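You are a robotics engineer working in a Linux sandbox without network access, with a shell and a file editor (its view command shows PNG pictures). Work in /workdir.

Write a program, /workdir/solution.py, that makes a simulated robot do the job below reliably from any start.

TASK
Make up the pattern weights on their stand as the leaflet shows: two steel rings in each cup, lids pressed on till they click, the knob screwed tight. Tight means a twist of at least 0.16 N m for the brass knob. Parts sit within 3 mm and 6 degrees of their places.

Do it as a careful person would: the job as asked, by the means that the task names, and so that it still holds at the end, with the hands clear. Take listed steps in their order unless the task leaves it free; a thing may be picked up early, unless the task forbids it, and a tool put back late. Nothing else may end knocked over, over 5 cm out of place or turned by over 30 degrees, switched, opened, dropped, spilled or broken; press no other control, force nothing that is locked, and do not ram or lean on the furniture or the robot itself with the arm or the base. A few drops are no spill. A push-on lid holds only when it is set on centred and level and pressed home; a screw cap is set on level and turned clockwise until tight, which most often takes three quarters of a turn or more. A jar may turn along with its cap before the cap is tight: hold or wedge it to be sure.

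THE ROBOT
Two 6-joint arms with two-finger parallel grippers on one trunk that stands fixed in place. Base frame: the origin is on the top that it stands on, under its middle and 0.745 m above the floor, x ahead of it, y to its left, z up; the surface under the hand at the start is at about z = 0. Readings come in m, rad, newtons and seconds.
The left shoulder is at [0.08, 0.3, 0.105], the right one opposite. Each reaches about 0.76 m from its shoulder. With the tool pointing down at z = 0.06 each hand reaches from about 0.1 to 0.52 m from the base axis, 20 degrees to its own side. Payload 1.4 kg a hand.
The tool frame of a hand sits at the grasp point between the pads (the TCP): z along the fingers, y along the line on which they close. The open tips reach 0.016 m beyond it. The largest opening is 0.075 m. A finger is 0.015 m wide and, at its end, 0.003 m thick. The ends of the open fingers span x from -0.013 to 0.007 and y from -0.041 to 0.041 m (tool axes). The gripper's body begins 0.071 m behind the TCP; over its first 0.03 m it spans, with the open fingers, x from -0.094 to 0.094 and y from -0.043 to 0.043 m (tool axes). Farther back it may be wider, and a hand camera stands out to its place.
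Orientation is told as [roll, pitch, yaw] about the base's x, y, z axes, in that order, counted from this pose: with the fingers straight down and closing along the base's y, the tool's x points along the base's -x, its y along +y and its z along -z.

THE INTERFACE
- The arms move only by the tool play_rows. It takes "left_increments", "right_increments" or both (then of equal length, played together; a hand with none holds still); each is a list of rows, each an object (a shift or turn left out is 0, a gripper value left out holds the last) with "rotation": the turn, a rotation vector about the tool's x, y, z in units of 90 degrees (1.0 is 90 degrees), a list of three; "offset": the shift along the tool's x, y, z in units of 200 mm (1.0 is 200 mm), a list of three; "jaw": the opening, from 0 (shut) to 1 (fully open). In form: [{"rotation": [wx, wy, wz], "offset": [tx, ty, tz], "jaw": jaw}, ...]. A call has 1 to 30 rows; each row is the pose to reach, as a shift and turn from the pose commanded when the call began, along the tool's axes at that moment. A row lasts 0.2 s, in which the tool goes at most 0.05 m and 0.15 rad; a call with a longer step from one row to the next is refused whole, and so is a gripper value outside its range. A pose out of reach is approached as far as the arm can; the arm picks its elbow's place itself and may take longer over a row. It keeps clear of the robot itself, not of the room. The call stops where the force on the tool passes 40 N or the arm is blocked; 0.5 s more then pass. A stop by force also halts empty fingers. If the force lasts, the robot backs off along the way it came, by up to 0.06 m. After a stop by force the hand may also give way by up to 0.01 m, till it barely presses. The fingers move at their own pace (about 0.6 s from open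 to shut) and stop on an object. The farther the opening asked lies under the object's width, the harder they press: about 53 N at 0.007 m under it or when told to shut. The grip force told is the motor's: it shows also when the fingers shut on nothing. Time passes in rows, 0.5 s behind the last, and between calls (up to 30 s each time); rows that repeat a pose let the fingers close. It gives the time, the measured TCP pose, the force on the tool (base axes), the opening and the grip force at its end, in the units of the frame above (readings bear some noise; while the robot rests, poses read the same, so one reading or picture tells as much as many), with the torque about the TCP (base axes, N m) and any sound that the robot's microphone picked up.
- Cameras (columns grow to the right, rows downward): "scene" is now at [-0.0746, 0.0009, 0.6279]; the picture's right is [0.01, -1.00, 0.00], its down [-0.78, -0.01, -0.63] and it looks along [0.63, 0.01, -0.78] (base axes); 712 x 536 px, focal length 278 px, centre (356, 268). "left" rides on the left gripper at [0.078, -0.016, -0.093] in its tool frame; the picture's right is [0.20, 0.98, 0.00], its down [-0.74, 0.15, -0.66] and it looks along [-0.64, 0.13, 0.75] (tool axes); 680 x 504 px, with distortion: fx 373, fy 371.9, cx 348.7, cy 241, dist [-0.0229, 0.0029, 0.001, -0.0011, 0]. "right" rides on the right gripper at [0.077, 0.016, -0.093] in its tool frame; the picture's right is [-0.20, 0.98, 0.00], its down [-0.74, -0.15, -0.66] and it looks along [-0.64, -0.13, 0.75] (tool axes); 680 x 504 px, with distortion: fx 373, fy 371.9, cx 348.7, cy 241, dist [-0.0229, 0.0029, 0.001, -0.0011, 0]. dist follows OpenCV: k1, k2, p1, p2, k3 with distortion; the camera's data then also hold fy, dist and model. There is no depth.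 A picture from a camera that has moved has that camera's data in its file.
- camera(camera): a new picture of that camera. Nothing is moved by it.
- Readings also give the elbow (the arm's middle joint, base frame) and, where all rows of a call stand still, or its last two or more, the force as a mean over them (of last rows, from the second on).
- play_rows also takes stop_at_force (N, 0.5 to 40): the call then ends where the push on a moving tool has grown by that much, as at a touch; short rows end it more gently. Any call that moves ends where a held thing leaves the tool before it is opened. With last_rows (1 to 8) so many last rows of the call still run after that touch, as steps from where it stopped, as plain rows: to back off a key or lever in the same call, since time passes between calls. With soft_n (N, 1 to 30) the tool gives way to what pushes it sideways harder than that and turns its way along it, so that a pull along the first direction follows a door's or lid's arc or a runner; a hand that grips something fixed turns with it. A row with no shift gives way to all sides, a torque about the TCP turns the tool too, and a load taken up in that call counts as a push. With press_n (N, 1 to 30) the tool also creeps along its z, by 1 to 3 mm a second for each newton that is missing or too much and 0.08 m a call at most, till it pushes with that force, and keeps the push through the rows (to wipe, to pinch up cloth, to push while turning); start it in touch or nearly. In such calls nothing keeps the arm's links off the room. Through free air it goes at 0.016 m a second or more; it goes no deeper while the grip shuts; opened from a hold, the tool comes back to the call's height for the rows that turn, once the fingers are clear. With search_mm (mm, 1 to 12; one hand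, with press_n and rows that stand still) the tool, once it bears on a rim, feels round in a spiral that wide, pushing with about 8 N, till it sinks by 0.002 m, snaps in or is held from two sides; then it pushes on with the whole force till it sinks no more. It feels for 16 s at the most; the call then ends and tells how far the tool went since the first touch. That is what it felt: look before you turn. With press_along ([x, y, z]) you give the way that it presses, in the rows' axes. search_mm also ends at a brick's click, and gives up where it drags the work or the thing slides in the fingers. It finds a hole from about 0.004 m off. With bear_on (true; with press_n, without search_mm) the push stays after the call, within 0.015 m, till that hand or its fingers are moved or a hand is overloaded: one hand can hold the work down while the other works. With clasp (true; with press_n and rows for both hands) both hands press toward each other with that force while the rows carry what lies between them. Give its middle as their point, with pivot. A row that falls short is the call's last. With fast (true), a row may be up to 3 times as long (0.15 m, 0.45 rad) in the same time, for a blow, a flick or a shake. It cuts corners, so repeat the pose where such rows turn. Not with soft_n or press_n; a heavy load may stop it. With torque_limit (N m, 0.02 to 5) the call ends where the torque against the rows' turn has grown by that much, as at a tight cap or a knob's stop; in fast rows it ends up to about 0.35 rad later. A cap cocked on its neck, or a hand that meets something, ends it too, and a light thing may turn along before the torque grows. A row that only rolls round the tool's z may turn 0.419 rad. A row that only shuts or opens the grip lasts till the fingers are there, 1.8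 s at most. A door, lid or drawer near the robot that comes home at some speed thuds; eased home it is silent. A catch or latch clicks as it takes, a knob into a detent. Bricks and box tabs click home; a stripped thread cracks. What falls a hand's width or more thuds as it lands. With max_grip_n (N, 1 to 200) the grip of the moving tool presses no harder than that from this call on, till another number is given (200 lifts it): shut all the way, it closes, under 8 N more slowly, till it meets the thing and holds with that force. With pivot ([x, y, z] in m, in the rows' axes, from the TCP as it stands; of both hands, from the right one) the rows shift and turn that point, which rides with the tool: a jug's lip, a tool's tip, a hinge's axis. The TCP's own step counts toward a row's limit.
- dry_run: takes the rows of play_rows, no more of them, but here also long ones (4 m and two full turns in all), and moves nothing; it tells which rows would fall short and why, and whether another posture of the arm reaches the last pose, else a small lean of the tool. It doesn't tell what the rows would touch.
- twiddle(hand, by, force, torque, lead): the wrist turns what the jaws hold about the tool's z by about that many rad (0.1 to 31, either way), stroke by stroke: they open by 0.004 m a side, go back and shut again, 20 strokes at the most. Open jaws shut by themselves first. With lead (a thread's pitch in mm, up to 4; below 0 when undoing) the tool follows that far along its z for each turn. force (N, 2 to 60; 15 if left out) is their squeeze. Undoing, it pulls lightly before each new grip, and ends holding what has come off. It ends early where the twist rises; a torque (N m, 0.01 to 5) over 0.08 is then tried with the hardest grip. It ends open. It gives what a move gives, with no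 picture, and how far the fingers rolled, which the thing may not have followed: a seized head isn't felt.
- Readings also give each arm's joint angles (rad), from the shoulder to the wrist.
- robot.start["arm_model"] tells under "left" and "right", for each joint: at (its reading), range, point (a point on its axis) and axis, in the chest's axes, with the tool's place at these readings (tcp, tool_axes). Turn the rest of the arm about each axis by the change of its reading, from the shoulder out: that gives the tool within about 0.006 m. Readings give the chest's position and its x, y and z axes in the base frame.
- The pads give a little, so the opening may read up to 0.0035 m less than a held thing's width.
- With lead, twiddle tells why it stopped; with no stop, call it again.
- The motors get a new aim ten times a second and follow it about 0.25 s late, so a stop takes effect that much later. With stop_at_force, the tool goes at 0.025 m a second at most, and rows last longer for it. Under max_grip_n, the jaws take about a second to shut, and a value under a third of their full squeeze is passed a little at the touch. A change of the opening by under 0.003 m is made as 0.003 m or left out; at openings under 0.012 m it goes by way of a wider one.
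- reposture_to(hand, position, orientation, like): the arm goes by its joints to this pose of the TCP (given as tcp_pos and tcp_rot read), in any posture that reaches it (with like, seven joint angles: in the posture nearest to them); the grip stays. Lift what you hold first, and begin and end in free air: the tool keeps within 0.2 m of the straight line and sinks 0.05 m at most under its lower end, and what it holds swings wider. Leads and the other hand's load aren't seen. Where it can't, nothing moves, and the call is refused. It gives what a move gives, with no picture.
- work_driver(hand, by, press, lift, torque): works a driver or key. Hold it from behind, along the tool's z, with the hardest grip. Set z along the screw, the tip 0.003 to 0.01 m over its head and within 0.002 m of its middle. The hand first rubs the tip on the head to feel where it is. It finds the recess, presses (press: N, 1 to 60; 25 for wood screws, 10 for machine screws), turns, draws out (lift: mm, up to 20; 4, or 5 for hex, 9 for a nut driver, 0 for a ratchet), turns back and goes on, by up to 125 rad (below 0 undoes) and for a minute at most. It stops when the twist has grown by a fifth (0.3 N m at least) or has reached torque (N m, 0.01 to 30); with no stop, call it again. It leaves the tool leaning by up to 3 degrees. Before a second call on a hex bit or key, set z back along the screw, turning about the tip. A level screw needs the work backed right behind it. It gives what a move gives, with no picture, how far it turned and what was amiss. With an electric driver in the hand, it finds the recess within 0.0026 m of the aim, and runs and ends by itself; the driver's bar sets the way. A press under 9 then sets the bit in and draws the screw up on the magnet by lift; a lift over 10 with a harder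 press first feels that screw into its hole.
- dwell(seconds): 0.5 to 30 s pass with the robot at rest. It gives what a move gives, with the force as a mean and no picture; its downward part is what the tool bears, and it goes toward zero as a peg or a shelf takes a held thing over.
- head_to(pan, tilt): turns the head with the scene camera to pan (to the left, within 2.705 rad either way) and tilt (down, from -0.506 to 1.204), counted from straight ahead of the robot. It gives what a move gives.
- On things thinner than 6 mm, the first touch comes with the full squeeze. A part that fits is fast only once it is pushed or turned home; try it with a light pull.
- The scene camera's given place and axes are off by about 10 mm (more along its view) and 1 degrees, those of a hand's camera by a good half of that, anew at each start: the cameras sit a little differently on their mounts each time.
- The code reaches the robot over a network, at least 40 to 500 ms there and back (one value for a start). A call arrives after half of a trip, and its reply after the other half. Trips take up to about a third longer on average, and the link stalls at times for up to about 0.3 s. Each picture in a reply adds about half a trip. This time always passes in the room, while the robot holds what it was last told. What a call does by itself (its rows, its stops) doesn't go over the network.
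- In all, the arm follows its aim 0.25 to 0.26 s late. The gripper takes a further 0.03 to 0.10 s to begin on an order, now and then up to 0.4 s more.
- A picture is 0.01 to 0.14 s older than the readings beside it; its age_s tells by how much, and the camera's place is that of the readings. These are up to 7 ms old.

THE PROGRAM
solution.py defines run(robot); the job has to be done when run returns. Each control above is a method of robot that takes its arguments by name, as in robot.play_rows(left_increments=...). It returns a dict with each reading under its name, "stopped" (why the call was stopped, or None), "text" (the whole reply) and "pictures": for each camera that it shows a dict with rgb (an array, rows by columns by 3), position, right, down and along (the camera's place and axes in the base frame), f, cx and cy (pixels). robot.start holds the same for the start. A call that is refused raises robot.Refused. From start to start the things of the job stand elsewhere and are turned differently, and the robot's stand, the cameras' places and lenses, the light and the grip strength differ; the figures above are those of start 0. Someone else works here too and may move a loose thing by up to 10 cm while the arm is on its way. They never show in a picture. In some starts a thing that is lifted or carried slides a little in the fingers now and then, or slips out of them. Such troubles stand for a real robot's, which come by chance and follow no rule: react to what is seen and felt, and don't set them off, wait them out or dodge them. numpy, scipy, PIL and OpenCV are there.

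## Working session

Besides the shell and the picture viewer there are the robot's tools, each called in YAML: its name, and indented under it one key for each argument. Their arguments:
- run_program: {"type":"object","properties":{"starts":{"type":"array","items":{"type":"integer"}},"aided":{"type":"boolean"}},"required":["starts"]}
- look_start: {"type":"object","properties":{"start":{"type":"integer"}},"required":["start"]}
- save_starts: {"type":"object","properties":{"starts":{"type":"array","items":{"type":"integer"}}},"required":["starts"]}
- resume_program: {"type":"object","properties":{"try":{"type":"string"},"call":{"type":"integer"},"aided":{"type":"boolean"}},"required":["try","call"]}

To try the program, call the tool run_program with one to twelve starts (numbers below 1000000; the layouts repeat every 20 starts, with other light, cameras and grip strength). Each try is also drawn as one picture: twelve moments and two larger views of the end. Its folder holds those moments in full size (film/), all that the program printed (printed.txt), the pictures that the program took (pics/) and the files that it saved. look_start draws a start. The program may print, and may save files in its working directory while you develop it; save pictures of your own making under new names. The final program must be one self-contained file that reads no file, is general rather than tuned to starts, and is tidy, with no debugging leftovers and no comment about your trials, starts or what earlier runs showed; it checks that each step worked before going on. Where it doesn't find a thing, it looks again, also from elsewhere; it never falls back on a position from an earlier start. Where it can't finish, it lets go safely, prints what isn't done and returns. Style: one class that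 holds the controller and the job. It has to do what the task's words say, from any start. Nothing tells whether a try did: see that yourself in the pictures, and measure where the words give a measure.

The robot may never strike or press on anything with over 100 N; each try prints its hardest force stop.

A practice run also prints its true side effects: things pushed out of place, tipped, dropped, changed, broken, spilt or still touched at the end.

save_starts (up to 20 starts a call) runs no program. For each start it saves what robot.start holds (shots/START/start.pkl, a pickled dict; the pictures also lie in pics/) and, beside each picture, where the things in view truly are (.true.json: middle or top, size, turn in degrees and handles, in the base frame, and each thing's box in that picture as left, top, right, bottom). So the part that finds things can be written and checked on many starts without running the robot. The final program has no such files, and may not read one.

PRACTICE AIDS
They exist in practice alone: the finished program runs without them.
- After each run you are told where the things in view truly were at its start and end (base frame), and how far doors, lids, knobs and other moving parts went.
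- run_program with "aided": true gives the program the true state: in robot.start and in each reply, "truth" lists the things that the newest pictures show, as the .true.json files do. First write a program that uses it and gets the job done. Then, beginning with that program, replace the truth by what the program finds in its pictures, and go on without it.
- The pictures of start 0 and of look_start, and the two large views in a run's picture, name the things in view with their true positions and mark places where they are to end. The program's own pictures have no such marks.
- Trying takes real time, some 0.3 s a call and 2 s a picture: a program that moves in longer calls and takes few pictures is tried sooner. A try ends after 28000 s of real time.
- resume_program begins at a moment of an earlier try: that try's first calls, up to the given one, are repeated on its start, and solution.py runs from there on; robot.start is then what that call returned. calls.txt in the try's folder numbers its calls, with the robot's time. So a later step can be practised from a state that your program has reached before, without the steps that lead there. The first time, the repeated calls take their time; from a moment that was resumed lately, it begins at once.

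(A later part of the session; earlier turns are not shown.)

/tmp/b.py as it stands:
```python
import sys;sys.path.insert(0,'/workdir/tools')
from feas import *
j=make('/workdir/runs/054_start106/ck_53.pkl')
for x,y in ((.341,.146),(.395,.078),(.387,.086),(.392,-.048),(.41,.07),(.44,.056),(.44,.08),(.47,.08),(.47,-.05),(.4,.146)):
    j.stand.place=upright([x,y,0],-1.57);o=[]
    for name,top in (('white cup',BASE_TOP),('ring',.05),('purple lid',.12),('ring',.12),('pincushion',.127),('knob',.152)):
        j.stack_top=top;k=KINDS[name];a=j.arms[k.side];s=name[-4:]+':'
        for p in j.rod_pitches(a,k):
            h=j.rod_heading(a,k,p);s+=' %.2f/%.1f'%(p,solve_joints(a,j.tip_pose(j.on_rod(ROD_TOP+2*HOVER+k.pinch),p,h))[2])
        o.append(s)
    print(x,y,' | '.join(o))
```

```bash
cd /workdir; cat src/a.py
```

```text
"""Make up the pattern weights on their stand.

The hand cameras calibrate both arms on the things of the job. Each part is then found by its
colour and outline, taken level with the fingers leaning forward, and threaded onto the rod.
Poses are 4 x 4 matrices; lengths are in metres and angles in radians unless noted.
"""
from functools import partial
from itertools import islice, product
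from types import SimpleNamespace

import cv2
import numpy as np
from scipy.spatial.transform import Rotation

MM = 0.001
UP = np.array([0.0, 0.0, 1.0])
SIXTH = np.pi / 3
FINGERS_DOWN = np.diag([-1.0, 1.0, -1.0])
MAP_STEP = 0.002

TRAY_FLOOR, BASE_TOP, ROD_TOP = 0.005, 0.0235, 0.165
CUP_HEIGHT, CUP_DEPTH = 0.027, 0.0232
FULL_OPENING = 0.075
FINGERTIP = np.array([6.4, 0.0, 16.5]) * MM          # the lowest corner of the leaning pads
JOINTS = [0, 1, 3, 4, 5, 6]
RAISED = np.array([-0.27, 1.68, 1.13, 1.57, 0.0])   # joints 2 to 6 with the hand high and near
SHORT_OF_MAST = 1.55                                 # how far inward joint 1 may turn in that posture
TRAIL = np.array([5, 9, 12, 12, 9, 7]) * 1e-3        # how far friction keeps a joint behind
STIFFNESS = np.array([80, 80, 80, 10, 10, 10])       # of the joints, in N m per radian
# An arm's errors: joint offsets, a shift of the whole, the camera's seat and the joints' play.
OFFSETS, SHIFT, SEAT, PLAY = slice(0, 6), slice(6, 9), slice(9, 15), slice(15, 21)
USUAL_ERRORS = np.r_[np.zeros(15), 0.002, 0.0004, 0.0002, 0.0004, 0.0008, 0.0004]
ERROR_SPREAD = np.r_[[0.01] * 3, [0.06] * 3, [0.015] * 3, [0.005] * 3, [0.007] * 3, 0.001, [0.0004] * 5]
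VIEW_SPREAD = np.array([0.0002] * 3 + [0.001] * 3)
ROOT_PLATE = 0.053                                   # behind the TCP; the rod's top has to stay off it
MAP_CERTAINTY = np.diag(np.array([0.0015, 0.0015, 0.001]) ** -2)
PUSH = 28                                            # on a lid, in newtons
PULSE = (0.07, 0.55, 1, 1, 1, 0.55, 0.2, 0)          # the shares of that push, row by row
GAP = 0.007                                          # between an open finger and the part
HOVER = 0.012                                        # of a part over the rod while it is aimed
LEANING = 0.12                                       # the tilt from which a part is not taken to lie flat
FIRM_GRIP = 45                                       # in newtons
KNOB_PINCH = 0.1605                                  # height of the fingertips that turn the knob
FREE_RUN = 10 * np.pi                                # of the knob, to just short of the pincushion
KNOB_GRIP = 56                                       # in newtons; it slips before the thread is harmed
TIGHT = 0.38                                         # in N m: the twist asked for and the stack's drag
# The mast that bears the scene camera: a point on its axis, its direction, and its radius with a margin.
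MAST_FOOT, MAST_LEAN, MAST_RADIUS = np.array([0.03, 0, 0]), np.array([-0.447, 0, 0.894]), 0.045
# Balls (tool frame: x, y, z, radius) around the fingers, the body's plate and the camera.
HAND_BALLS = np.array([[0, 0, 5, 42], [-20, 0, -40, 55], [-44, 0, -85, 75], [85, 0, -102, 32]]) * MM
WRIST_BALLS = np.vstack([HAND_BALLS, np.array([-44, 0, -140, 110]) * MM])
CAMERA_BALLS = np.array([[85, 0, -102, 19]]) * MM
BODY_BALLS = np.vstack([CAMERA_BALLS, np.array(list(product((-80, -45, -10), (-35, 0, 35), [-80], [22]))) * MM])
FINGER_BALLS = np.array([[0, 1, 11, 6], [-4, 2, -2, 8], [-18, 2, -8, 8], [-3, 7, -24, 10], [-32, 5, -26, 10]]) * MM


# ---------------------------------------------------------------- geometry

def pose(position=(0, 0, 0), turn=(0, 0, 0)):
    result = np.eye(4)
    result[:3, :3] = cv2.Rodrigues(np.array(turn, float))[0]
    result[:3, 3] = position
    return result


def upright(position, yaw=0.0):
    return pose(position, yaw * UP)


def apply(frame, points):
    return np.asarray(points) @ frame[:3, :3].T + frame[:3, 3]


def twist(step, pivot):
    """The motion that turns by step[3:] about the pivot and shifts by step[:3]."""
    return pose(pivot + step[:3], step[3:]) @ pose(-pivot)


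def twist_basis(pivot):
    """Maps a small twist about the pivot to the same twist about the origin."""
    basis = np.eye(6)
    basis[:3, 3:] = np.cross(pivot, np.eye(3)).T
    return basis


def turn_between(start, end):
    return Rotation.from_matrix(end[:3, :3] @ start[:3, :3].T).as_rotvec()


def glide(start, end, pace, turn_pace):
    """Poses that lead straight from start to end, in steps no longer than the paces."""
    step = np.r_[end[:3, 3] - start[:3, 3], turn_between(start, end)]
    count = int(max(np.linalg.norm(step[:3]) / pace, np.linalg.norm(step[3:]) / turn_pace)) + 1
    return [twist(step * share, start[:3, 3]) @ start for share in np.arange(1, count + 1) / count]


def yaw_of(frame):
    return np.arctan2(frame[1, 0], frame[0, 0])


def tilt_of(frame):
    return np.arccos(min(frame[2, 2], 1.0))


def resting(place, position):
    """A part turned as at the place, but at this position, and quite level unless it leans."""
    return pose(position - place[:3, 3]) @ place if tilt_of(place) > LEANING else upright(position, yaw_of(place))


def wrap(angle, period=2 * np.pi):
    return (angle + period / 2) % period - period / 2


def toward(heading):
    return np.array([np.cos(heading), np.sin(heading), 0.0])


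def hand_pose(position, pitch, heading, roll=0.0):
    """Tool pose with the fingers leaning by pitch from the vertical toward the heading."""
    result = pose(position)
    result[:3, :3] = Rotation.from_euler('xyz', [roll, -pitch, heading]).as_matrix() @ FINGERS_DOWN
    return result


def axes_pose(position, axes):
    result = pose(position)
    result[:3, :3] = Rotation.from_matrix(np.transpose(axes)).as_matrix()
    return result


# ---------------------------------------------------------------- shapes (given in mm)

def loop(radius, height, sides=48):
    """Corners of a regular polygon with the given inner radius and a flat facing along x."""
    angles = (np.arange(sides) + 0.5) * 2 * np.pi / sides
    corner = radius / np.cos(np.pi / sides)
    return MM * np.c_[corner * np.cos(angles), corner * np.sin(angles), np.full(sides, height)]


def lathe(profile, sides=48):
    return np.vstack([loop(radius, height, sides) for radius, height in profile])


def slab(inset, height):
    """Outline of the stand's base, a rectangle with round corners."""
    corner = loop(CORNER - inset, height, 24)
    return corner + np.sign(corner) * [95 - CORNER, 64.7 - CORNER, 0] * MM


def shape(solids=(), creases=(), rims=(), lines=()):
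    """Convex solids give silhouettes; creases show on the near side, rims from above."""
    return SimpleNamespace(solids=solids, creases=creases, rims=rims, lines=lines)


def stand_shape(covered_to):
    rod = lathe([(4.95, min(covered_to / MM, 150)), (4.95, 151), (4, 153)], 24)
    stud = lathe([(3, 153), (3, 164), (2, 165)], 24)
    base = np.vstack([slab(0, 0), slab(0, 21.8)])
    return shape([base, rod, stud], [slab(0.3, 21.7)])


def finger_shape(opening, mirror):
    return shape(lines=[(np.array(edge) * MM + [0, side * opening / 2, 0]) * [1, mirror, 1]
                        for side, *edge in FINGER_EDGES])


CORNER = 10
RING = shape([lathe([(22.3, 0.3), (22.3, 6.8), (21.95, 7.55)])], [loop(21.95, 7.55)], [loop(6, 8)])
CUP = shape([lathe([(27.6, 0), (28, 0.7), (28, 26.4)], 6)], [loop(28, 26.4, 6)], [loop(24.3, 27.05, 6)])
LID = shape([lathe([(28, 5.6), (28, 12.05)], 6)], [loop(28, 12.05, 6)], [loop(5.3, 13.1)])
HELD_LID = shape(LID.solids, LID.creases + [loop(23, 0, 6)], LID.rims)
CUSHION = shape([lathe([(25.3, 0), (27.9, 13.5), (27.3, 17.5), (25.2, 21), (22, 23.5), (18, 24.5)])])
KNOB = shape([lathe([(12, 0), (14, 1), (14, 15.6), (12.3, 18.3), (7, 19.6)])])
UPTURNED_KNOB = shape([KNOB.solids[0] * [1, 1, -1] + 19.6 * MM * UP], rims=[loop(3, 19.6)])
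LYING_KNOB = shape([lathe([(12, -9.7), (13.8, -8), (13.8, 8), (12, 9.7)])[:, [0, 2, 1]] + 13.6 * MM * UP])


def part_kind(model, hue, side, width, height, pinch, sinks=0.0, period=None):
    """A part is held with the fingertips pinch above its underside, and sinks into the one below.

    One that is not round looks the same again after a turn by its period.
    """
    return SimpleNamespace(shape=model, hue=hue, side=side, width=width * MM, height=height * MM,
                           pinch=pinch * MM, sinks=sinks * MM, period=period,
                           radius=width * MM * (0.58 if period else 0.5))


COLOURS = {'white': 'grey', 'wooden': 'wood', 'purple': 'purple'}
KINDS = {
    **{f'{colour} cup': part_kind(CUP, hue, 'left', 56, 27, 16, period=SIXTH)
       for colour, hue in COLOURS.items()},
    **{f'{colour} lid': part_kind(LID, hue, 'left', 56, 13.2, 5, 5.5, period=SIXTH)
       for colour, hue in COLOURS.items()},
    'ring': part_kind(RING, 'grey', 'right', 45, 8, 0),
    'pincushion': part_kind(CUSHION, 'red', 'right', 56, 25, 10),
    'knob': part_kind(KNOB, 'brass', 'right', 28, 20, 5),
    'upturned knob': part_kind(UPTURNED_KNOB, 'brass', 'right', 28, 20, 5),
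    'lying knob': part_kind(LYING_KNOB, 'brass', 'right', 28, 27, 8, period=np.pi),
}

STEPS = [step for colour in COLOURS for step in (f'{colour} cup', 'ring', 'ring', f'{colour} lid')]
STEPS += ['pincushion', 'knob']

FINGER_EDGES = [(1, (6.46, 23.81, -50.38), (6.41, 3.97, -2.48)),
                (1, (6.27, 6.78, -6.03), (6.19, 3.53, 12.88)),
                (1, (-49.17, 2.3, -33.02), (-2.72, -0.46, 19.61)),
                (-1, (-47.03, -1.99, -30.39), (-10.75, 0.28, 10.33)),
                (-1, (-2.36, 0.05, 16.37), (1.53, -0.07, 16.59)),
                (-1, (6.65, -21.73, -45.78), (6.35, -4.5, -3.95)),
                (-1, (6.38, -6.74, -7.59), (6.32, -2.92, 14.05))]
FINGER_SOLIDS = [MM * np.array(corners) for corners in (
    [(6.4, 0, 16.6), (-6, 0, 16.6), (6.4, 3, 16.6), (6.4, 7.8, -11.6), (-31, 0, -11.6),
     (6.4, 0, -11.6)],
    [(6.4, 7.8, -11.6), (-31, 0, -11.6), (6.4, 0, -11.6), (6.4, 26, -54), (-50, 0, -33),
     (-62, 0, -66), (6.4, 0, -66), (6.4, 27, -66)])]

# Edges are sought in brightness and, with more weight, in two colour differences.
CONTRAST = np.float32([[0.5, 0.5, 0.5], [0.9, -1.8, 0.9], [0.9, 0, -0.9]]).T
NO_FIT = SimpleNamespace(place=np.eye(4), quality=0.0, count=0, matches=[])

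# Hues as (R + B - 2 G, R - B) of the logarithms, counted from the green of the table.
HUES = {'green': (-0.03, -0.03), 'grey': (0.2, 0.0), 'wood': (0.115, 0.465),
        'purple': (0.76, -0.09), 'red': (0.89, 0.68), 'brass': (-0.31, 0.77)}


# ---------------------------------------------------------------- pictures

def make_view(picture):
    """Frees a picture of distortion and prepares it for the search of edges and colours."""
    focal = np.array([picture['f'], picture.get('fy', picture['f'])])
    centre = np.array([picture['cx'], picture['cy']])
    lens = np.array([[focal[0], 0, centre[0]], [0, focal[1], centre[1]], [0, 0, 1]])
    image = picture['rgb'].astype(np.float32)
    grid = cv2.initUndistortRectifyMap(lens, np.array(picture.get('dist', [0] * 5), float), None,
                                       lens, image.shape[1::-1], cv2.CV_32FC1)
    image = cv2.remap(image, *grid, cv2.INTER_CUBIC, borderMode=cv2.BORDER_REPLICATE)
    image = cv2.GaussianBlur(np.clip(image, 0, 255), (0, 0), 0.7)
    camera = axes_pose(picture['position'], [picture[k] for k in ('right', 'down', 'along')])
    return SimpleNamespace(image=image, contrast=image @ CONTRAST, focal=focal, centre=centre,
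                           camera=camera, slopes=None, hidden=np.zeros(image.shape[:2], bool))


def project(view, points):
    local = apply(np.linalg.inv(view.camera), points)
    return local[..., :2] / np.maximum(local[..., 2:], 0.005) * view.focal + view.centre


def in_sight(view, pixels, margin=3):
    height, width = view.hidden.shape
    column, row = np.moveaxis(pixels.round().astype(int), -1, 0)
    inside = (column >= margin) & (column < width - margin) & (row >= margin) & (row < height - margin)
    return inside & ~view.hidden[row.clip(0, height - 1), column.clip(0, width - 1)]


def cover(view, solids, margin=2):
    """The pixels that the convex solids cover, with a margin."""
    mask = np.zeros(view.hidden.shape, np.uint8)
    for solid in solids:
        cv2.fillConvexPoly(mask, cv2.convexHull(project(view, solid).round().astype(np.int32)), 1)
    return cv2.dilate(mask, np.ones((2 * margin + 1,) * 2)) > 0


def without(view, mask):
    """The same view, but no edge is sought under the mask."""
    return SimpleNamespace(**{**vars(view), 'hidden': view.hidden | mask, 'slopes': None})


def sample(image, pixels):
    pixels = pixels.astype(np.float32)
    return cv2.remap(image, pixels[..., 0], pixels[..., 1], cv2.INTER_LINEAR,
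                     borderMode=cv2.BORDER_REPLICATE)


def outline(view, model, place, spacing=4.0):
    """Points on the visible edges of a shape (in its own frame), their pixels and normals."""
    eye = apply(np.linalg.inv(place), view.camera[:3, 3])
    edges = [np.array(line)[None] for line in model.lines]
    for solid in model.solids:
        order = cv2.convexHull(project(view, apply(place, solid)).astype(np.float32), returnPoints=False)
        edges.append(np.stack([solid[order[:, 0]], solid[np.roll(order[:, 0], -1)]], 1))
    for whole, loops in ((False, model.creases), (True, model.rims)):
        for corners in loops:
            if eye[2] > corners[0, 2]:
                sides = np.stack([corners, np.roll(corners, -1, 0)], 1)
                outward = np.cross(sides[:, 1] - sides[:, 0], UP)
                edges.append(sides[whole | (np.sum(outward * (eye - corners), 1) > 0)])
    if not edges:
        return np.zeros((0, 3)), np.zeros((0, 2)), np.zeros((0, 2))
    edges = np.concatenate(edges)
    ends = project(view, apply(place, edges))
    runs = ends[:, 1] - ends[:, 0]
    lengths = np.linalg.norm(runs, axis=1).clip(1e-6, 1500)
    reach = np.cumsum(lengths)
    marks = np.arange(spacing / 2, reach[-1], spacing)
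    index = np.searchsorted(reach, marks)
    share = 1 - (reach[index] - marks) / lengths[index]
    points = edges[index, 0] + (edges[index, 1] - edges[index, 0]) * share[:, None]
    pixels = project(view, apply(place, points))
    normals = runs[index, ::-1] * [-1, 1] / lengths[index, None]
    seen = in_sight(view, pixels)
    return points[seen], pixels[seen], normals[seen]


def match_edges(view, model, place, span):
    """Pairs each outline point with the best edge within span pixels along its normal."""
    points, pixels, normals = outline(view, model, place)
    if len(points) == 0:
        return None
    steps = np.arange(-span - 1.5, span + 1.6, 0.5)
    colours = sample(view.contrast, pixels[:, None] + normals[:, None] * steps[:, None])
    slope = np.linalg.norm(colours[:, 4:] - colours[:, :-4], axis=2)
    steps = steps[2:-2]
    is_peak = (slope[:, 1:-1] >= slope[:, :-2]) & (slope[:, 1:-1] >= slope[:, 2:])
    merit = is_peak * np.minimum(slope[:, 1:-1], 45) * np.exp(-0.5 * (steps[1:-1] / (0.8 * span)) ** 2)
    best, rows = merit.argmax(1) + 1, np.arange(len(points))
    before, peak, after = (slope[rows, best + k] for k in (-1, 0, 1))
    offset = steps[best] + 0.25 * np.clip((before - after) / np.minimum(before - 2 * peak + after, -1e-6), -2, 2)
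    weights = np.clip((peak - 5) / 12, 0, 1) * (merit.max(1) > 0)
    return SimpleNamespace(view=view, points=points, pixels=pixels + normals * offset[:, None],
                           normals=normals, weights=weights)


def edge_errors(match, place):
    """Pixel errors of a match and their derivatives by a twist of the shape about the origin."""
    view, points = match.view, apply(place, match.points)
    local = apply(np.linalg.inv(view.camera), points)
    depth = np.maximum(local[:, 2:], 0.005)
    errors = np.sum((match.pixels - project(view, points)) * match.normals, 1)
    across = match.normals * view.focal / depth
    slope = np.c_[across, -np.sum(across * local[:, :2] / depth, 1)] @ view.camera[:3, :3].T
    return errors, np.c_[slope, np.cross(points, slope)]


def refine(views, model, guess, spread, spans=(6, 4, 3, 2, 2), pivot=None, start=None):
    """Fits a shape to the edges in the views, given a guess with its spread along its own axes.

    The result holds the place, the share of the outline that lies on edges, and the matches.
    """
    pivot = guess[:3, 3] if pivot is None else pivot
    place, scaled = guess if start is None else start, np.kron(np.eye(2), guess[:3, :3]) * spread
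    for span in spans:
        matches = [m for m in (match_edges(view, model, place, span) for view in views) if m]
        if not matches:
            return NO_FIT
        trust = np.concatenate([m.weights for m in matches])
        errors, slopes = map(np.concatenate, zip(*(edge_errors(m, place) for m in matches)))
        moved = apply(place @ np.linalg.inv(guess), pivot)
        so_far = np.linalg.solve(scaled, np.r_[moved - pivot, turn_between(guess, place)])
        slopes, step = slopes @ twist_basis(moved) @ scaled, np.zeros(6)
        for scale in np.geomspace(0.7 * span, max(0.7, 0.2 * span), 5):
            weights = trust / (1 + ((errors - slopes @ step) / scale) ** 2) ** 2
            certainty = slopes.T @ (slopes * weights[:, None]) + np.eye(6)
            step = np.linalg.solve(certainty, slopes.T @ (weights * errors) - so_far)
        place = twist(scaled @ step, moved) @ place
    on_edge = (np.abs(errors - slopes @ step) < 1.0) & (trust > 0.3)
    for match in matches:
        match.weights, weights = np.split(weights, [len(match.weights)])
    return SimpleNamespace(place=place, quality=on_edge.mean(), count=len(errors), matches=matches,
                           certainty=certainty / np.outer(spread, spread))


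def shift_grid(*axes):
    """All sums of steps along the axes, each given as (direction, reach, step)."""
    shifts = np.zeros((1, 3))
    for direction, reach, step in axes:
        steps = np.arange(-round(reach / step), round(reach / step) + 1) * step
        shifts = (shifts[:, None] + np.outer(steps, direction)).reshape(-1, 3)
    return shifts


def search(view, model, places, shifts):
    """For each place, the shifted one that best lays the shape on edges; the best ones first."""
    if view.slopes is None:
        smooth = cv2.GaussianBlur(view.contrast, (0, 0), 1.5)
        along_x, along_y = cv2.Sobel(smooth, -1, 1, 0) / 8, cv2.Sobel(smooth, -1, 0, 1) / 8
        strengths = np.array([np.linalg.norm(along_x * np.cos(a) + along_y * np.sin(a), axis=2)
                              for a in np.arange(8) * np.pi / 8], np.float32)
        excess = (strengths - np.roll(strengths, 4, 0)).clip(-3, None)
        view.slopes = np.pad(excess / (np.abs(excess) + 5) * ~view.hidden, ((0, 0), (1, 1), (1, 1)))
    found, to_camera = [], np.linalg.inv(view.camera)
    moves = np.float32(shifts @ view.camera[:3, :3])[:, None]
    for place in places:
        points, _, normals = outline(view, model, place, 6.0)
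        if len(points) < 6:
            continue
        directions = np.round(np.arctan2(normals[:, 1], normals[:, 0]) / (np.pi / 8)).astype(int) % 8
        local = np.float32(apply(to_camera @ place, points)) + moves
        column, row = ((local[..., k] / np.maximum(local[..., 2], 0.005) * view.focal[k] + view.centre[k] + 1.5)
                       .clip(0, view.slopes.shape[2 - k] - 1).astype(int) for k in (0, 1))
        votes = view.slopes[directions, row, column].mean(1)
        found.append((votes.max(), pose(shifts[votes.argmax()]) @ place))
    return [place for _, place in sorted(found, key=lambda entry: -entry[0])]


def best_fit(view, model, guess, starts, spread, spans=(4, 3, 2, 2), pivot=None):
    """The fit from several starts that has the most support."""
    fits = [refine([view], model, start if guess is None else guess, spread, spans, pivot, start)
            for start in starts]
    return max(fits, key=support, default=NO_FIT)


def support(fit):
    return fit.count * (fit.quality - 0.55)


def shows_rims(view, model, place):
    """Tells whether the holes and inner rims of a shape lie on edges, as far as they are in view."""
    match = match_edges(view, shape(rims=model.rims), place, 2) if model.rims else None
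    return match is None or np.mean((np.abs(edge_errors(match, place)[0]) < 1.3) & (match.weights > 0.3)) > 0.55


def shows_hole(view, place):
    """Tells whether the upper face of a standing knob has the dark hole for the stud."""
    faces = lathe([(0, 19.6), (1.5, 19.6), (3, 19.6)]), loop(8, 19.6)
    middle, around = (sample(view.image, project(view, apply(place, face))[None]).sum(-1) for face in faces)
    return middle.min() < 0.4 * np.median(around)


def sighted(view, point):
    """A point from one view with its certainty: high across the line of sight, low along it."""
    ray = point - view.camera[:3, 3]
    along = np.outer(ray, ray) / (ray @ ray)
    return point, (np.eye(3) - along) / 0.0005 ** 2 + along / 0.006 ** 2


def blend(*estimates):
    """The likeliest point, given estimates of it as (point, certainty)."""
    return np.linalg.solve(sum(certainty for _, certainty in estimates),
                           sum(certainty @ point for point, certainty in estimates))


def seen_share(view, model, place):
    return in_sight(view, project(view, apply(place, model.solids[0]))).mean()


def hue_of(colours):
    red, green, blue = np.moveaxis(np.log(colours + 8), -1, 0)
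    return np.stack([red + blue - 2 * green, red - blue], -1)


def table_map(view, height):
    """The view laid out on a level plane: its grid, the hue there, and where it was seen."""
    grid = np.stack(np.meshgrid(np.arange(0.05, 0.66, MAP_STEP), np.arange(-0.68, 0.68, MAP_STEP),
                                [height], indexing='ij'), -1)[:, :, 0]
    pixels = project(view, grid)
    sight = grid - view.camera[:3, 3]
    steep = -sight[..., 2] > 0.3 * np.linalg.norm(sight, axis=2)
    return grid, hue_of(sample(view.image, pixels.clip(-9, 2000))), in_sight(view, pixels) & steep


def table_green(view):
    """The hue of the table, which is the greenest wide area in view."""
    _, hues, seen = table_map(view, 0.0)
    hues = hues[seen]
    return np.median(hues[hues[:, 0] < np.percentile(hues[:, 0], 60)], 0)


def hue_names(hues, green):
    distances = np.linalg.norm((hues - green)[..., None, :] - np.array(list(HUES.values())), axis=-1)
    return np.array(list(HUES))[distances.argmin(-1)]


def green_around(view, green, kind, place):
    """The share of green beside a part, which tells it from a drawing on the leaflet."""
    pixels = project(view, apply(place, loop(kind.radius / MM + 9, 0)))[None]
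    seen = in_sight(view, pixels)
    return np.sum(seen & (hue_names(hue_of(sample(view.image, pixels)), green) == 'green')) / max(seen.sum(), 1)


def disc(radius, size):
    return cv2.circle(np.zeros((size, size), np.float32), (size // 2,) * 2, round(radius / MAP_STEP), 1, -1)


def share_under(pattern, mask, seen):
    """The share of a pattern that the mask fills, for each place of the pattern on the map."""
    counted, found = (cv2.filter2D(np.float32(layer), -1, np.float32(pattern / pattern.sum()))
                      for layer in (seen, mask & seen))
    return found / np.maximum(counted, 0.6)


def colour_spots(view, green):
    """Round patches that may be parts, as (hue, place, score), the likeliest first."""
    grid, hues, seen = table_map(view, 0.016)
    names, spots = hue_names(hues, green), []
    for hue, radius in {kind.hue: kind.width / 2 for kind in KINDS.values()}.items():
        around = disc(radius + 0.018, 51) - disc(radius + 0.008, 51)
        score = (share_under(disc(radius, 51), names == hue, seen)
                 - 0.6 * share_under(around, names == hue, seen)
                 - 0.4 * share_under(around, names != 'green', seen))
        score = cv2.GaussianBlur(score, (0, 0), 1.5)
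        is_top = (score > 0.3) & (score == cv2.dilate(score, disc(0.03, 31).astype(np.uint8)))
        for point, value in zip(grid[is_top], score[is_top]):
            if all(other != hue or flat_distance(point, near) > 0.03 for other, near, _ in spots):
                spots.append((hue, point, value))
    return sorted(spots, key=lambda spot: -spot[2])


def stand_spot(view, green):
    """Rough place of the stand, from the grey rectangle of its base, with a score up to 1."""
    grid, hues, seen = (layer[::2, ::2] for layer in table_map(view, 0.016))
    grey, best = hue_names(hues, green) == 'grey', (-1.0, None)
    across = 2 * MAP_STEP * np.stack(np.mgrid[-35:36, -35:36], -1)
    for yaw in np.arange(0, np.pi, 0.04):
        beyond = (np.abs(across @ upright(UP, yaw)[:2, :2]) - [0.095, 0.065]).max(2)
        score = (share_under((beyond < 0) & (beyond > -0.02), grey, seen)
                 - share_under((beyond > 0.004) & (beyond < 0.016), grey, seen))
        if score.max() > best[0]:
            best = score.max(), upright(grid.reshape(-1, 3)[score.argmax()] * [1, 1, 0], yaw)
    return best


# ---------------------------------------------------------------- kinematics

def chain(arm, joints):
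    """The tool pose at these joint angles and each joint's twist about the origin."""
    frame, points, axes = np.eye(4), [], []
    for point, axis, change in zip(arm.points, arm.axes, joints - arm.zero):
        points.append(apply(frame, point))
        axes.append(frame[:3, :3] @ axis)
        joint = pose(turn=axis * change)
        joint[:3, 3] = point - joint[:3, :3] @ point
        frame = frame @ joint
    return frame @ arm.tool, np.c_[np.cross(points, axes), axes].T


def tool_pose(arm, joints):
    """Where the tool truly is when the joints read these angles."""
    return pose(arm.errors[SHIFT]) @ chain(arm, joints + arm.errors[OFFSETS])[0]


def camera_pose(arm, joints, trailing):
    """Where the hand camera truly is, and how its pose changes with the arm's errors."""
    tool, screws = chain(arm, joints + arm.errors[OFFSETS] - arm.errors[PLAY] * trailing)
    tool = pose(arm.errors[SHIFT]) @ tool
    camera = tool @ twist(arm.errors[SEAT], arm.mount[:3, 3]) @ arm.mount
    mount = twist_basis(camera[:3, 3]) @ np.kron(np.eye(2), tool[:3, :3])
    return camera, np.c_[screws, np.eye(6, 3), mount, -screws * trailing]


def tip_slopes(arm, joints):
    """How the fingertips shift with each joint."""
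    tool, screws = chain(arm, joints)
    return (twist_basis(-apply(tool, FINGERTIP)) @ screws)[:3]


def joint_step(arm, joints, target):
    """A step of the joints toward a pose of the bare chain, and the size of the miss before it."""
    tool, screws = chain(arm, joints)
    miss = np.r_[target[:3, 3] - tool[:3, 3], 0.2 * turn_between(tool, target)]
    slopes = twist_basis(-tool[:3, 3]) @ screws * [[1], [1], [1], [0.2], [0.2], [0.2]]
    return np.linalg.solve(slopes.T @ slopes + 1e-5 * np.eye(6), slopes.T @ miss), np.linalg.norm(miss)


def solve_joints(arm, target, near=None, margin=0.06):
    """Joint readings that bring the tool truly to the target, or None if it is out of reach."""
    target = pose(-arm.errors[SHIFT]) @ target
    joints = np.r_[bearing(arm, target[:3, 3]) * arm.mirror, RAISED] if near is None else near + arm.errors[OFFSETS]
    for _ in range(30):
        step, miss = joint_step(arm, joints, target)
        if miss < 2e-5:
            joints = joints - arm.errors[OFFSETS]
            free = np.minimum(joints - arm.limits[:, 0], arm.limits[:, 1] - joints)
            return joints if free.min() > margin and joints[2] > 0.4 else None
        joints = joints + step * min(1, 0.4 / np.abs(step).max())
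    return None


def bearing(arm, point):
    return np.arctan2(point[1] - arm.points[0][1], point[0] - arm.points[0][0])


def flat_distance(one, other):
    return np.linalg.norm((np.asarray(one) - other)[..., :2], axis=-1)
```

```bash
cd /workdir; cat src/b.py
```

```text
# ---------------------------------------------------------------- the controller and the job

class PatternWeights:
    """Controls both arms and makes up the weights."""

    def __init__(self, robot):
        self.robot = robot
        self.reply = robot.start
        self.arms = {side: self.make_arm(side) for side in ('left', 'right')}
        self.greens = {}
        self.things = []
        self.sightings = []
        self.stand = None
        self.stack_top = BASE_TOP
        self.trays = []
        self.failed_grips = []
        self.failed_presses = []
        self.done = []
        self.cup_turn = 0.0
        self.open_lids = 0
        self.stud = None
        self.knob_turned = 0.0

    def make_arm(self, side):
        model, mirror = self.reply['arm_model'][side], 1 if side == 'right' else -1
        chest = axes_pose(self.reply['chest position'], self.reply['chest axes'])
        axes = np.array(model['axis'])[JOINTS] @ chest[:3, :3].T
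        arm = SimpleNamespace(
            side=side, mirror=mirror, errors=USUAL_ERRORS.copy(), mount_prior=None,
            held=None, jaw=FULL_OPENING,
            zero=np.array(model['at'])[JOINTS], limits=np.array(model['range'])[JOINTS],
            points=apply(chest, np.array(model['point'])[JOINTS]),
            axes=axes / np.linalg.norm(axes, axis=1, keepdims=True),
            tool=chest @ axes_pose(model['tcp'], model['tool_axes']),
            mount=axes_pose([0.0773, 0.016 * mirror, -0.0933],
                            [(-0.2027 * mirror, 0.9792, 0), (-0.7385, -0.1529 * mirror, -0.6567),
                             (-0.6431, -0.133 * mirror, 0.7541)]))
        arm.told_mount = np.linalg.inv(self.read_pose(arm)) @ make_view(self.reply['pictures'][side]).camera
        self.rest_aim(arm)
        return arm

    # ------------------------------------------------------------ readings and motion

    def listen(self, reply):
        """Counts the lids that are heard to click home or to spring open."""
        heard = ' '.join(line for line in reply['text'].splitlines() if line.startswith('heard'))
        self.open_lids = max(self.open_lids + heard.count('pop') - heard.count('snap') - heard.count('click'), 0)
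        return reply

    def read_pose(self, arm):
        roll, pitch, yaw = self.reply[f'{arm.side}_tcp_rot']
        return hand_pose(self.reply[f'{arm.side}_tcp_pos'], -pitch, yaw, roll)

    def joints(self, arm, read_pose=None):
        """The joint readings, made finer by the tool pose that was read with them."""
        target = self.read_pose(arm) if read_pose is None else read_pose
        joints = np.array(self.reply[f'{arm.side}_joint angles'])[JOINTS]
        return joints + joint_step(arm, joints, target)[0]

    def tool(self, arm):
        return tool_pose(arm, self.joints(arm) - arm.errors[PLAY] * arm.trailing)

    def other(self, arm):
        return self.arms['left' if arm.side == 'right' else 'right']

    def opening(self, arm):
        return self.reply[f'{arm.side}_opening']

    def rest_aim(self, arm):
        """After a stop the robot counts its next rows from where the arm has got to."""
        arm.aim = self.joints(arm)
        arm.command = chain(arm, arm.aim)[0]
        arm.trailing = np.zeros(6)

    def play(self, arm, path, lead=True, **options):
        """Sends rows that lead through the sets of joint angles; tells whether all of them were played."""
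        commands, speed = [arm.command], 3 if options.get('fast') else 1
        for joints in path:
            arm.trailing = np.clip(arm.trailing + (joints - arm.aim) / 0.006, -1, 1) * lead
            arm.aim = joints
            arm.command = chain(arm, joints + (TRAIL + arm.errors[PLAY]) * arm.trailing)[0]
            commands += glide(commands[-1], arm.command, 0.049 * speed, 0.148 * speed)
        for first in range(0, len(commands) - 1, 30):
            rows = [{'offset': (step[:3, 3] / 0.2).tolist(), 'jaw': arm.jaw / FULL_OPENING,
                     'rotation': (turn_between(np.eye(4), step) / (np.pi / 2)).tolist()}
                    for step in np.linalg.inv(commands[first]) @ commands[first + 1:first + 31]]
            self.reply = self.listen(self.robot.play_rows(**{f'{arm.side}_increments': rows}, **options))
            if self.reply['stopped'] or 'as far as the arm can' in self.reply['text']:
                self.rest_aim(arm)
                return False
        return True

    @staticmethod
    def swing_path(arm, start, end, pace=0.03):
        """Joint angles, one set a row, that ease from start to end."""
        tools = [chain(arm, joints)[0] for joints in np.linspace(start, end, 9)]
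        need = max(max(np.linalg.norm(b[:3, 3] - a[:3, 3]), 0.3 * np.linalg.norm(turn_between(a, b)))
                   for a, b in zip(tools, tools[1:]))
        count = int(np.ceil(8 * need / pace)) + 1
        strides = np.r_[0.5, np.ones(count - 1), 0.5]
        return [start + (end - start) * share for share in np.cumsum(strides) / strides.sum()] + [end]

    def line(self, arm, target, pace=0.015, **options):
        """Moves the tool straight to the target; tells whether it got there unstopped."""
        path = [arm.aim]
        for tool in glide(tool_pose(arm, arm.aim), target, pace, pace / 0.15):
            path.append(solve_joints(arm, tool, path[-1], 0.0))
            if path[-1] is None:
                return False
        return self.play(arm, path[1:] + path[-1:], **options)

    def shift(self, arm, offset, **options):
        return self.line(arm, pose(offset) @ tool_pose(arm, arm.aim), **options)

    def settle(self, arm, target, within=0.0012):
        """Brings the tool to a nearby target, with a dying shake that frees the joints of friction."""
        for _ in range(3):
            goal = solve_joints(arm, target, arm.aim, 0.0)
            if goal is None:
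                return False
            sway = tip_slopes(arm, goal) * [[1], [1], [2]]
            stroke = min(TRAIL * list(product((1, -1), repeat=6)), key=lambda way: np.linalg.norm(sway @ way))
            shake = [goal + stroke * size * (-1) ** (row // 2) for row, size in enumerate(np.linspace(2.0, 0.5, 18))]
            if not self.play(arm, self.swing_path(arm, arm.aim, goal)[:-2] + shake + [goal], lead=False):
                return False
            arm.command = chain(arm, (goal + self.joints(arm)) / 2)[0]
            if np.linalg.norm(self.tool(arm)[:3, 3] - target[:3, 3]) < within:
                break
        return True

    def set_jaw(self, arm, opening, **options):
        arm.jaw = float(np.clip(opening, 0, FULL_OPENING))
        self.play(arm, [arm.aim] * 3, **options)

    def obstacles(self, skip=None):
        """Upright cylinders (x, y, radius, top) around what stands on the table."""
        found = [(0, 0, 9, 0.013)]
        found += [(*thing.place[:2, 3], thing.kind.radius, thing.place[2, 3] + thing.kind.height)
                  for thing in self.things if thing is not skip]
        if self.stand:
            centre = self.stand.place[:2, 3]
            found += [(*centre, 0.008, ROD_TOP), (*centre, 0.033, self.stack_top)]
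            found += [(*apply(self.stand.place, [x, y, 0])[:2], 0.047, BASE_TOP)
                      for x in (-0.063, 0, 0.063) for y in (-0.032, 0.032)]
        return np.array(found)

    @staticmethod
    def clearance(tool, balls, obstacles):
        centres = apply(tool, balls[:, :3])[:, None]
        beside = np.maximum(flat_distance(centres[..., :2], obstacles[:, :2]) - obstacles[:, 2], 0)
        above = np.maximum(centres[..., 2] - obstacles[:, 3], 0)
        return (np.hypot(beside, above) - balls[:, 3:]).min()

    def hand_gap(self, arm, tool):
        """The room between this hand, at a pose, and the other hand with all that is under it."""
        centres = apply(tool_pose(self.other(arm), self.other(arm).aim), HAND_BALLS[:, :3])
        return min(self.clearance(tool, HAND_BALLS, np.array([[x, y, 0, z]])) - radius
                   for (x, y, z), radius in zip(centres, HAND_BALLS[:, 3]))

    @staticmethod
    def camera_room(arm, joints):
        """How far the camera, on its stalk, is from the arm's own base."""
        return flat_distance((chain(arm, joints)[0] @ arm.mount)[:3, 3], arm.points[0])

    @staticmethod
    def mast_room(tool):
        beside = np.cross(apply(tool, WRIST_BALLS[:, :3]) - MAST_FOOT, MAST_LEAN)
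        return (np.linalg.norm(beside, axis=1) - WRIST_BALLS[:, 3]).min() - MAST_RADIUS

    def own_room(self, arm, joints):
        """The room that a hand has to spare toward the robot itself."""
        return min(self.camera_room(arm, joints) - 0.13, self.mast_room(chain(arm, joints)[0]))

    def reachable(self, arm, target, bend=0.55):
        """Joint angles for a pose, with the elbow bent enough for the arm to follow well, or None."""
        joints = solve_joints(arm, target)
        return joints if joints is not None and joints[2] > bend and self.own_room(arm, joints) > 0 else None

    def swing(self, arm, goal):
        """Swings the arm to these joint angles, by way of a raised posture where needed."""
        obstacles = self.obstacles()
        start = arm.aim
        up, down = (np.r_[min(joints[0], SHORT_OF_MAST), RAISED] for joints in (start, goal))
        paths, scores = [], []
        for stops in ([goal], [up, goal], [down, goal], [up, down, goal]):
            path = sum((self.swing_path(arm, a, b) for a, b in zip([start] + stops, stops)), [])
            tools = [tool_pose(arm, joints) for joints in [start] + path]
            gaps = np.array([(self.clearance(tool, HAND_BALLS, obstacles), self.hand_gap(arm, tool),
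                              self.own_room(arm, joints)) for tool, joints in zip(tools, [start] + path)])
            wanted = np.minimum([0.025, 0.025, 0], gaps[[0, -1]].min(0) - 0.002)
            paths.append(path)
            scores.append(np.minimum(gaps.min(0) - wanted, 0) @ [1, 1, 0.5])
            if scores[-1] == 0:
                break
        return self.play(arm, paths[int(np.argmax(scores))]) and self.catch_up(arm)

    def catch_up(self, arm, within=0.003):
        """Where a free hand has come to rest well off its aim, it goes on from there to the aim."""
        here, goal = self.joints(arm), arm.aim
        if np.linalg.norm(tip_slopes(arm, goal) @ (here - goal)) < within:
            return True
        arm.aim, arm.command = here, chain(arm, here + (TRAIL + arm.errors[PLAY]) * arm.trailing)[0]
        return self.play(arm, self.swing_path(arm, here, goal))

    def travel(self, arm, target):
        goal = solve_joints(arm, target, margin=0.02)
        return goal is not None and self.swing(arm, goal)

    def park(self, arm):
        goal = np.r_[-0.9, RAISED]
        if np.abs(goal - arm.aim).max() > 0.05:
            self.swing(arm, goal)

    def vantage(self, arm, point, pitch, swivel=0.0, distance=0.24, lift=0.0, wary=False):
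        """Joint angles, as near to the wish as can be, from which the camera sees a point.

        The point shows beyond the fingertips, or with lift so many radians nearer to them;
        where there is no room for that, it shows off to one side or farther up the picture.
        A wary hand stays above the rod or well away from it, as the stand may have been moved.
        """
        obstacles = self.obstacles()
        changes = sorted(product(np.arange(-0.75, 0.5, 0.15), np.arange(-1.6, 1.7, 0.2), (-0.05, 0, 0.05)),
                         key=lambda change: np.abs(change) @ [2, 1, 6])
        glances = [(lift, 0.0), (lift, 0.5), (lift, -0.5), (-0.12, 0.0), (-0.12, 0.5), (-0.12, -0.5)]
        for (rise, aside), room, (lean, turn, farther) in product(glances, (0.04, 0.026), changes):
            heading, slant = bearing(arm, point) + swivel + turn, pitch + lean + 0.4 + rise
            eye = point + (distance + farther) * (np.cos(slant) * UP - np.sin(slant) * toward(heading))
            target = hand_pose((0, 0, 0), pitch + lean, heading + aside)
            target[:3, 3] = eye - apply(target, arm.mount[:3, 3])
            if wary and target[2, 3] < ROD_TOP + 0.025 and flat_distance(target[:3, 3], point) < 0.155:
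                continue
            if (flat_distance(eye, arm.points[0]) > 0.12 and self.hand_gap(arm, target) > room
                    and self.clearance(target, HAND_BALLS, obstacles) > 0.03):
                joints = self.reachable(arm, target)
                if joints is not None:
                    return joints
        return None

    # ------------------------------------------------------------ seeing

    def scene_view(self):
        view = make_view(self.listen(self.robot.camera(camera='scene'))['pictures']['scene'])
        self.greens.setdefault('scene', table_green(view))
        return view

    def hand_view(self, arm):
        view = make_view(self.listen(self.robot.camera(camera=arm.side))['pictures'][arm.side])
        view.joints = self.joints(arm, view.camera @ np.linalg.inv(arm.told_mount))
        view.trailing = arm.trailing
        view.tool = tool_pose(arm, view.joints - arm.errors[PLAY] * arm.trailing)
        if arm.mount_prior is None:
            self.find_mount(arm, view)
        view.camera = camera_pose(arm, view.joints, view.trailing)[0]
        view = without(view, cover(view, self.finger_solids(arm, view.tool), 4))
        view.hidden[415:] = True
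        if arm.side not in self.greens:
            self.greens[arm.side] = table_green(view)
        return view

    def finger_solids(self, arm, tool, sides=(1, -1)):
        half = [0, self.opening(arm) / 2, 0]
        return [apply(tool, (solid + half) * [1, side, 1]) for solid in FINGER_SOLIDS for side in sides]

    def find_mount(self, arm, view):
        """Finds how the camera sits on the hand from where it sees the fingers."""
        view.camera = arm.mount
        fingers, eye = finger_shape(self.opening(arm), arm.mirror), arm.mount[:3, 3]
        right, down, along = arm.mount[:3, :3].T
        starts = search(view, fingers, [pose(along * depth) for depth in np.linspace(-0.012, 0.012, 7)],
                        shift_grid((right, 0.016, 0.0007), (down, 0.016, 0.0007)))
        fit = best_fit(view, fingers, np.eye(4), starts[:3], ERROR_SPREAD[SEAT], (8, 5, 3, 2, 2), eye)
        correction = np.linalg.inv(fit.place)
        arm.errors[SEAT] = np.r_[apply(correction, eye) - eye, turn_between(np.eye(4), correction)]
        arm.mount_prior = arm.errors[SEAT].copy(), fit.certainty

    @staticmethod
    def fit_part(view, kind, places, doubt=1.0, reach=0.012):
        """Fits a part within reach of one of the places; doubt widens the spread of height and tilt."""
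        ray = places[0][:3, 3] - view.camera[:3, 3]
        step = 2.2 * np.linalg.norm(ray) / view.focal[0]
        shifts = shift_grid(((1, 0, 0), reach, step), ((0, 1, 0), reach, step))
        yaws = np.arange(0, kind.period, SIXTH / 8) if kind.period else [0.0]
        starts = search(view, kind.shape, [place @ pose(turn=yaw * UP) for place, yaw in product(places, yaws)], shifts)
        if not starts:
            return NO_FIT
        deeper = [pose(ray / ray[2] * 0.001 * doubt * k) @ starts[0] for k in (-3, -1.5, 0, 1.5, 3)]
        starts = search(view, kind.shape, deeper, shifts[np.abs(shifts).max(1) < 0.004])[:3]
        leeway = 0.008 * doubt + 0.3 * tilt_of(deeper[0])
        return best_fit(view, kind.shape, None, starts, [0.01, 0.01, 0.002 * doubt, leeway, leeway, 0.1])

    @staticmethod
    def fit_near(view, model, places, reach, leeway):
        """Fits a shape that is at one of the places, but for its height, which is known within reach."""
        starts = search(view, model, places, shift_grid((UP, reach, 0.0005), (view.camera[:3, 0], 0.003, 0.0005)))
        return best_fit(view, model, None, starts[:3], [leeway, leeway, 0.003, 0.02, 0.02, 0.1])

    def on_base(self, point):
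        return np.all(np.abs(apply(np.linalg.inv(self.stand.place), point)[:2]) < [0.095, 0.065])

    def fallen_fits(self, view, kind, points, doubt):
        """Fits of a part that may lean on something at one of the points, or lie on the stand's base."""
        leans = [tilt * toward(angle) for tilt in (0.3, 0.5) for angle in np.arange(8) * np.pi / 4]
        fits = [self.fit_part(view, kind, [pose([*point[:2], 0.011], lean) for lean in leans], doubt)
                for point in points if kind.height < kind.width / 4]
        stack = apply(self.stand.place, lathe([(33, BASE_TOP / MM), (33, self.stack_top / MM)]))
        bare = without(view, cover(view, [stack]))
        ends = [self.fit_part(bare, kind, [pose(apply(self.stand.place, [x, 0, BASE_TOP]))], reach=0.05)
                for x in (-0.045, 0.045)]
        return ([fit for fit in fits if tilt_of(fit.place) > LEANING]
                + [fit for fit in ends if self.on_base(fit.place[:3, 3])])

    def parts_in(self, view, green, doubt, lost=None):
        """The parts that a view shows clearly, each with its fit; a lost one may lie as it has fallen."""
        spots = [spot for spot in colour_spots(view, green) if np.linalg.norm(spot[1] - view.camera[:3, 3]) < 0.4]
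        fits, taken, found = [], [], []
        for name, kind in KINDS.items():
            points, is_lost = [point for hue, point, _ in spots if hue == kind.hue], lost and name.endswith(lost)
            if name in STEPS or is_lost:
                fits += [(name, self.fit_part(view, kind, [pose([*point[:2], TRAY_FLOOR])], doubt)) for point in points]
            if is_lost:
                fits += [(name, fit) for fit in self.fallen_fits(view, kind, points, doubt)]
        for name, fit in sorted(fits, key=lambda entry: -support(entry[1])):
            kind, centre = KINDS[name], fit.place[:3, 3]
            if (fit.quality < 0.7 or not shows_rims(view, kind.shape, fit.place)
                    or name == ('knob' if shows_hole(view, fit.place) else 'upturned knob')
                    or any(flat_distance(centre, point) < 0.03 for point in taken)):
                continue
            taken.append(centre)
            if (seen_share(view, kind.shape, fit.place) > 0.5
                    and (green_around(view, green, kind, fit.place) > 0.3 or lost and self.on_base(centre))):
                found.append((name, fit))
        return found

    def note_part(self, name, place):
        """Enters a part in the map, or gives the entry that it already has."""
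        for thing in self.things:
            if thing.name == name and flat_distance(thing.place[:3, 3], place[:3, 3]) < 0.03:
                return thing
        thing = SimpleNamespace(name=name, kind=KINDS[name], place=upright([*place[:2, 3], TRAY_FLOOR], yaw_of(place)))
        self.things.append(thing)
        return thing

    def fit_stand(self, view, reach, doubt=1.0, place=None):
        """Fits the stand within reach of a place, by default where it was last known to be."""
        model, place = stand_shape(self.stack_top), self.stand.place if place is None else place
        if self.stack_top > BASE_TOP:
            stack = apply(place, lathe([(31, BASE_TOP / MM), (31, self.stack_top / MM)]))
            rod = [apply(place, solid) for solid in model.solids[1:]]
            view = without(view, cover(view, [stack]) & ~cover(view, rod, 6))
        step = max(0.001, reach / 24)
        places = [pose(rise * doubt * UP) @ place @ upright((0, 0, 0), yaw)
                  for rise in (-0.002, 0, 0.002) for yaw in np.array([-1, 0, 1]) * reach]
        starts = search(view, model, places, shift_grid(((1, 0, 0), reach, step), ((0, 1, 0), reach, step)))
        spread = [reach, reach, 0.002 * doubt, 0.006 * doubt, 0.006 * doubt, 2 * reach]
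        return best_fit(view, model, place, starts[:3], spread, (6, 4, 3, 2, 2))

    def spot_stand(self):
        """Finds the stand roughly, with the scene camera and the arms out of its way."""
        for arm in self.arms.values():
            self.park(arm)
        view = self.scene_view()
        score, place = stand_spot(view, self.greens['scene'])
        if score < 0.4:
            raise RuntimeError('the stand is not to be seen')
        self.stand = SimpleNamespace(kind=None, place=place)
        return view

    def view_stand(self, arm, pitch, swivel, doubt):
        """A view of the whole stand and its fit; a stand that was moved is sought anew."""
        for needed in (0.68, 0.62, 0.55):
            goal = self.vantage(arm, self.stand.place[:3, 3] + 0.04 * UP, pitch, swivel, 0.33, 0.2, wary=True)
            if goal is not None and self.swing(arm, goal):
                view = self.hand_view(arm)
                fit = self.fit_stand(view, 0.05, doubt)
                if fit.quality > needed:
                    return view, fit
            self.spot_stand()
            swivel += 0.15
        raise RuntimeError('the stand could not be measured')

    # ------------------------------------------------------------ calibration

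    def sight(self, arm, view, fits):
        """Takes a view, with the things that were fitted in it, into the calibration."""
        self.sightings.append(SimpleNamespace(arm=arm, view=view, pairs=self.paired(fits), jitter=np.zeros(6)))
        view.slopes = None
        self.adjust()

    @staticmethod
    def paired(fits):
        """The matches of the good fits, each turned into the frame that its thing has in the map."""
        pairs = []
        for thing, fit in fits:
            if fit.quality > 0.68 and fit.count > 25:
                turned = yaw_of(fit.place) - yaw_of(thing.place)
                if thing.kind is None or thing.kind.period:
                    turned -= wrap(turned, SIXTH)
                fit.matches[0].points = apply(upright((0, 0, 0), turned), fit.matches[0].points)
                pairs.append((thing, fit.matches[0]))
        return pairs

    def review_sightings(self):
        """Fits everything anew in each view, now that the cameras' places are nearly known."""
        spread = [0.003, 0.003, 0.002, 0.005, 0.005, 0.02]
        for sighting in self.sightings:
            view = sighting.view
            models = [(thing, stand_shape(BASE_TOP)) for thing, _ in sighting.pairs if thing.kind is None]
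            models += [(thing, thing.kind.shape) for thing in self.things]
            sighting.pairs = self.paired([
                (thing, refine([view], model, thing.place, spread, (3, 2, 2))) for thing, model in models
                if seen_share(view, model, thing.place) > 0.5
                and np.linalg.norm(thing.place[:3, 3] - view.camera[:3, 3]) < 0.42])
        self.adjust()
        confirmed = [thing for sighting in self.sightings for thing, _ in sighting.pairs]
        self.things = [thing for thing in self.things if any(thing is other for other in confirmed)]

    def adjust(self):
        """Fits the arms' errors and the things' places to all sightings, and drops false ones."""
        while True:
            for _ in range(4):
                misfits = self.adjust_once()
            worst = max(misfits, key=lambda misfit: misfit[0], default=(0.0,))
            if worst[0] < 2.0:
                return
            worst[1].pairs = [pair for pair in worst[1].pairs if pair is not worst[2]]

    def adjust_once(self):
        arms = list(self.arms.values())
        things = list({id(thing): thing for s in self.sightings for thing, _ in s.pairs}.values())
        sizes = [len(USUAL_ERRORS)] * len(arms) + [3] * len(things) + [6] * len(self.sightings)
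        owners = arms + things + self.sightings
        columns = {id(owner): slice(end - size, end) for owner, size, end in zip(owners, sizes, np.cumsum(sizes))}
        normal, pull, misfits = np.eye(sum(sizes)), np.zeros(sum(sizes)), []
        for arm in arms:
            certainty, expected = np.diag(ERROR_SPREAD ** -2), USUAL_ERRORS.copy()
            at_rest = np.c_[(twist_basis(-arm.tool[:3, 3]) @ chain(arm, arm.zero)[1])[:3], np.eye(3, 15)]
            certainty += at_rest.T @ at_rest / 0.008 ** 2
            if arm.mount_prior:
                expected[SEAT], certainty[SEAT, SEAT] = arm.mount_prior
            normal[columns[id(arm)], columns[id(arm)]] = certainty
            pull[columns[id(arm)]] = certainty @ (expected - arm.errors)
        for sighting in self.sightings:
            own = columns[id(sighting)]
            normal[own, own], pull[own] = np.diag(VIEW_SPREAD ** -2), -sighting.jitter / VIEW_SPREAD ** 2
            camera, by_errors = camera_pose(sighting.arm, sighting.view.joints, sighting.view.trailing)
            sighting.view.camera = twist(sighting.jitter, camera[:3, 3]) @ camera
            for pair in sighting.pairs:
                thing, match = pair
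                errors, slopes = edge_errors(match, thing.place)
                basis = np.zeros((6, len(pull)))
                basis[:, columns[id(sighting.arm)]] = -by_errors
                basis[:, own] = -twist_basis(camera[:3, 3])
                basis[:, columns[id(thing)]] = twist_basis(thing.place[:3, 3])[:, [0, 1, 5]]
                if thing.kind and not thing.kind.period:
                    basis[:, columns[id(thing)].stop - 1] = 0
                weighted = slopes.T * match.weights / 4
                normal += basis.T @ (weighted @ slopes) @ basis
                pull += basis.T @ (weighted @ errors)
                misfits.append((np.sqrt(np.average(errors ** 2, weights=match.weights)), sighting, pair))
        step = np.linalg.solve(normal, pull)
        for arm in arms:
            arm.errors += step[columns[id(arm)]]
        for sighting in self.sightings:
            sighting.jitter += step[columns[id(sighting)]]
        for thing in things:
            x, y, yaw = step[columns[id(thing)]]
            thing.place = upright(thing.place[:3, 3] + [x, y, 0], yaw_of(thing.place) + yaw)
        return misfits

    def calibrate(self):
        """Learns the errors of each arm from views of its tray and of the stand, and maps the parts."""
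        for arm in self.arms.values():
            self.play(arm, self.swing_path(arm, arm.aim, np.r_[arm.aim[0], RAISED]))
        spots = colour_spots(self.spot_stand(), self.greens['scene'])
        spots = np.array([point for _, point, score in spots if score > 0.55])
        for arm in self.arms.values():
            middle = np.median(spots[(self.stand.place[1, 3] - spots[:, 1]) * arm.mirror > 0.08], 0)
            self.trays.append(middle)
            for pitch, swivel, distance, doubt in ((0.0, 0.0, 0.26, 5), (0.3, 0.4, 0.24, 5),
                                                   (0.3, -0.4, 0.24, 3), (0.65, 0.0, 0.22, 2)):
                goal = self.vantage(arm, middle + [0, swivel / 8, 0], pitch, swivel, distance, 0.2 - pitch / 6)
                if goal is not None and self.swing(arm, goal):
                    view = self.hand_view(arm)
                    self.sight(arm, view, [(self.note_part(name, fit.place), fit)
                                           for name, fit in self.parts_in(view, self.greens[arm.side], doubt)])
            for index, (pitch, swivel) in enumerate(((0.35, 0.0), (0.5, 0.6), (0.5, -0.6))):
                view, fit = self.view_stand(arm, pitch, swivel, 2)
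                if flat_distance(fit.place[:3, 3], self.stand.place[:3, 3]) > (0.01 if index else 0.025):
                    self.stand = SimpleNamespace(kind=None, place=upright([*fit.place[:2, 3], 0], yaw_of(fit.place)))
                self.sight(arm, view, [(self.stand, fit)])
            self.park(arm)
        self.review_sightings()
        self.sightings.clear()
```

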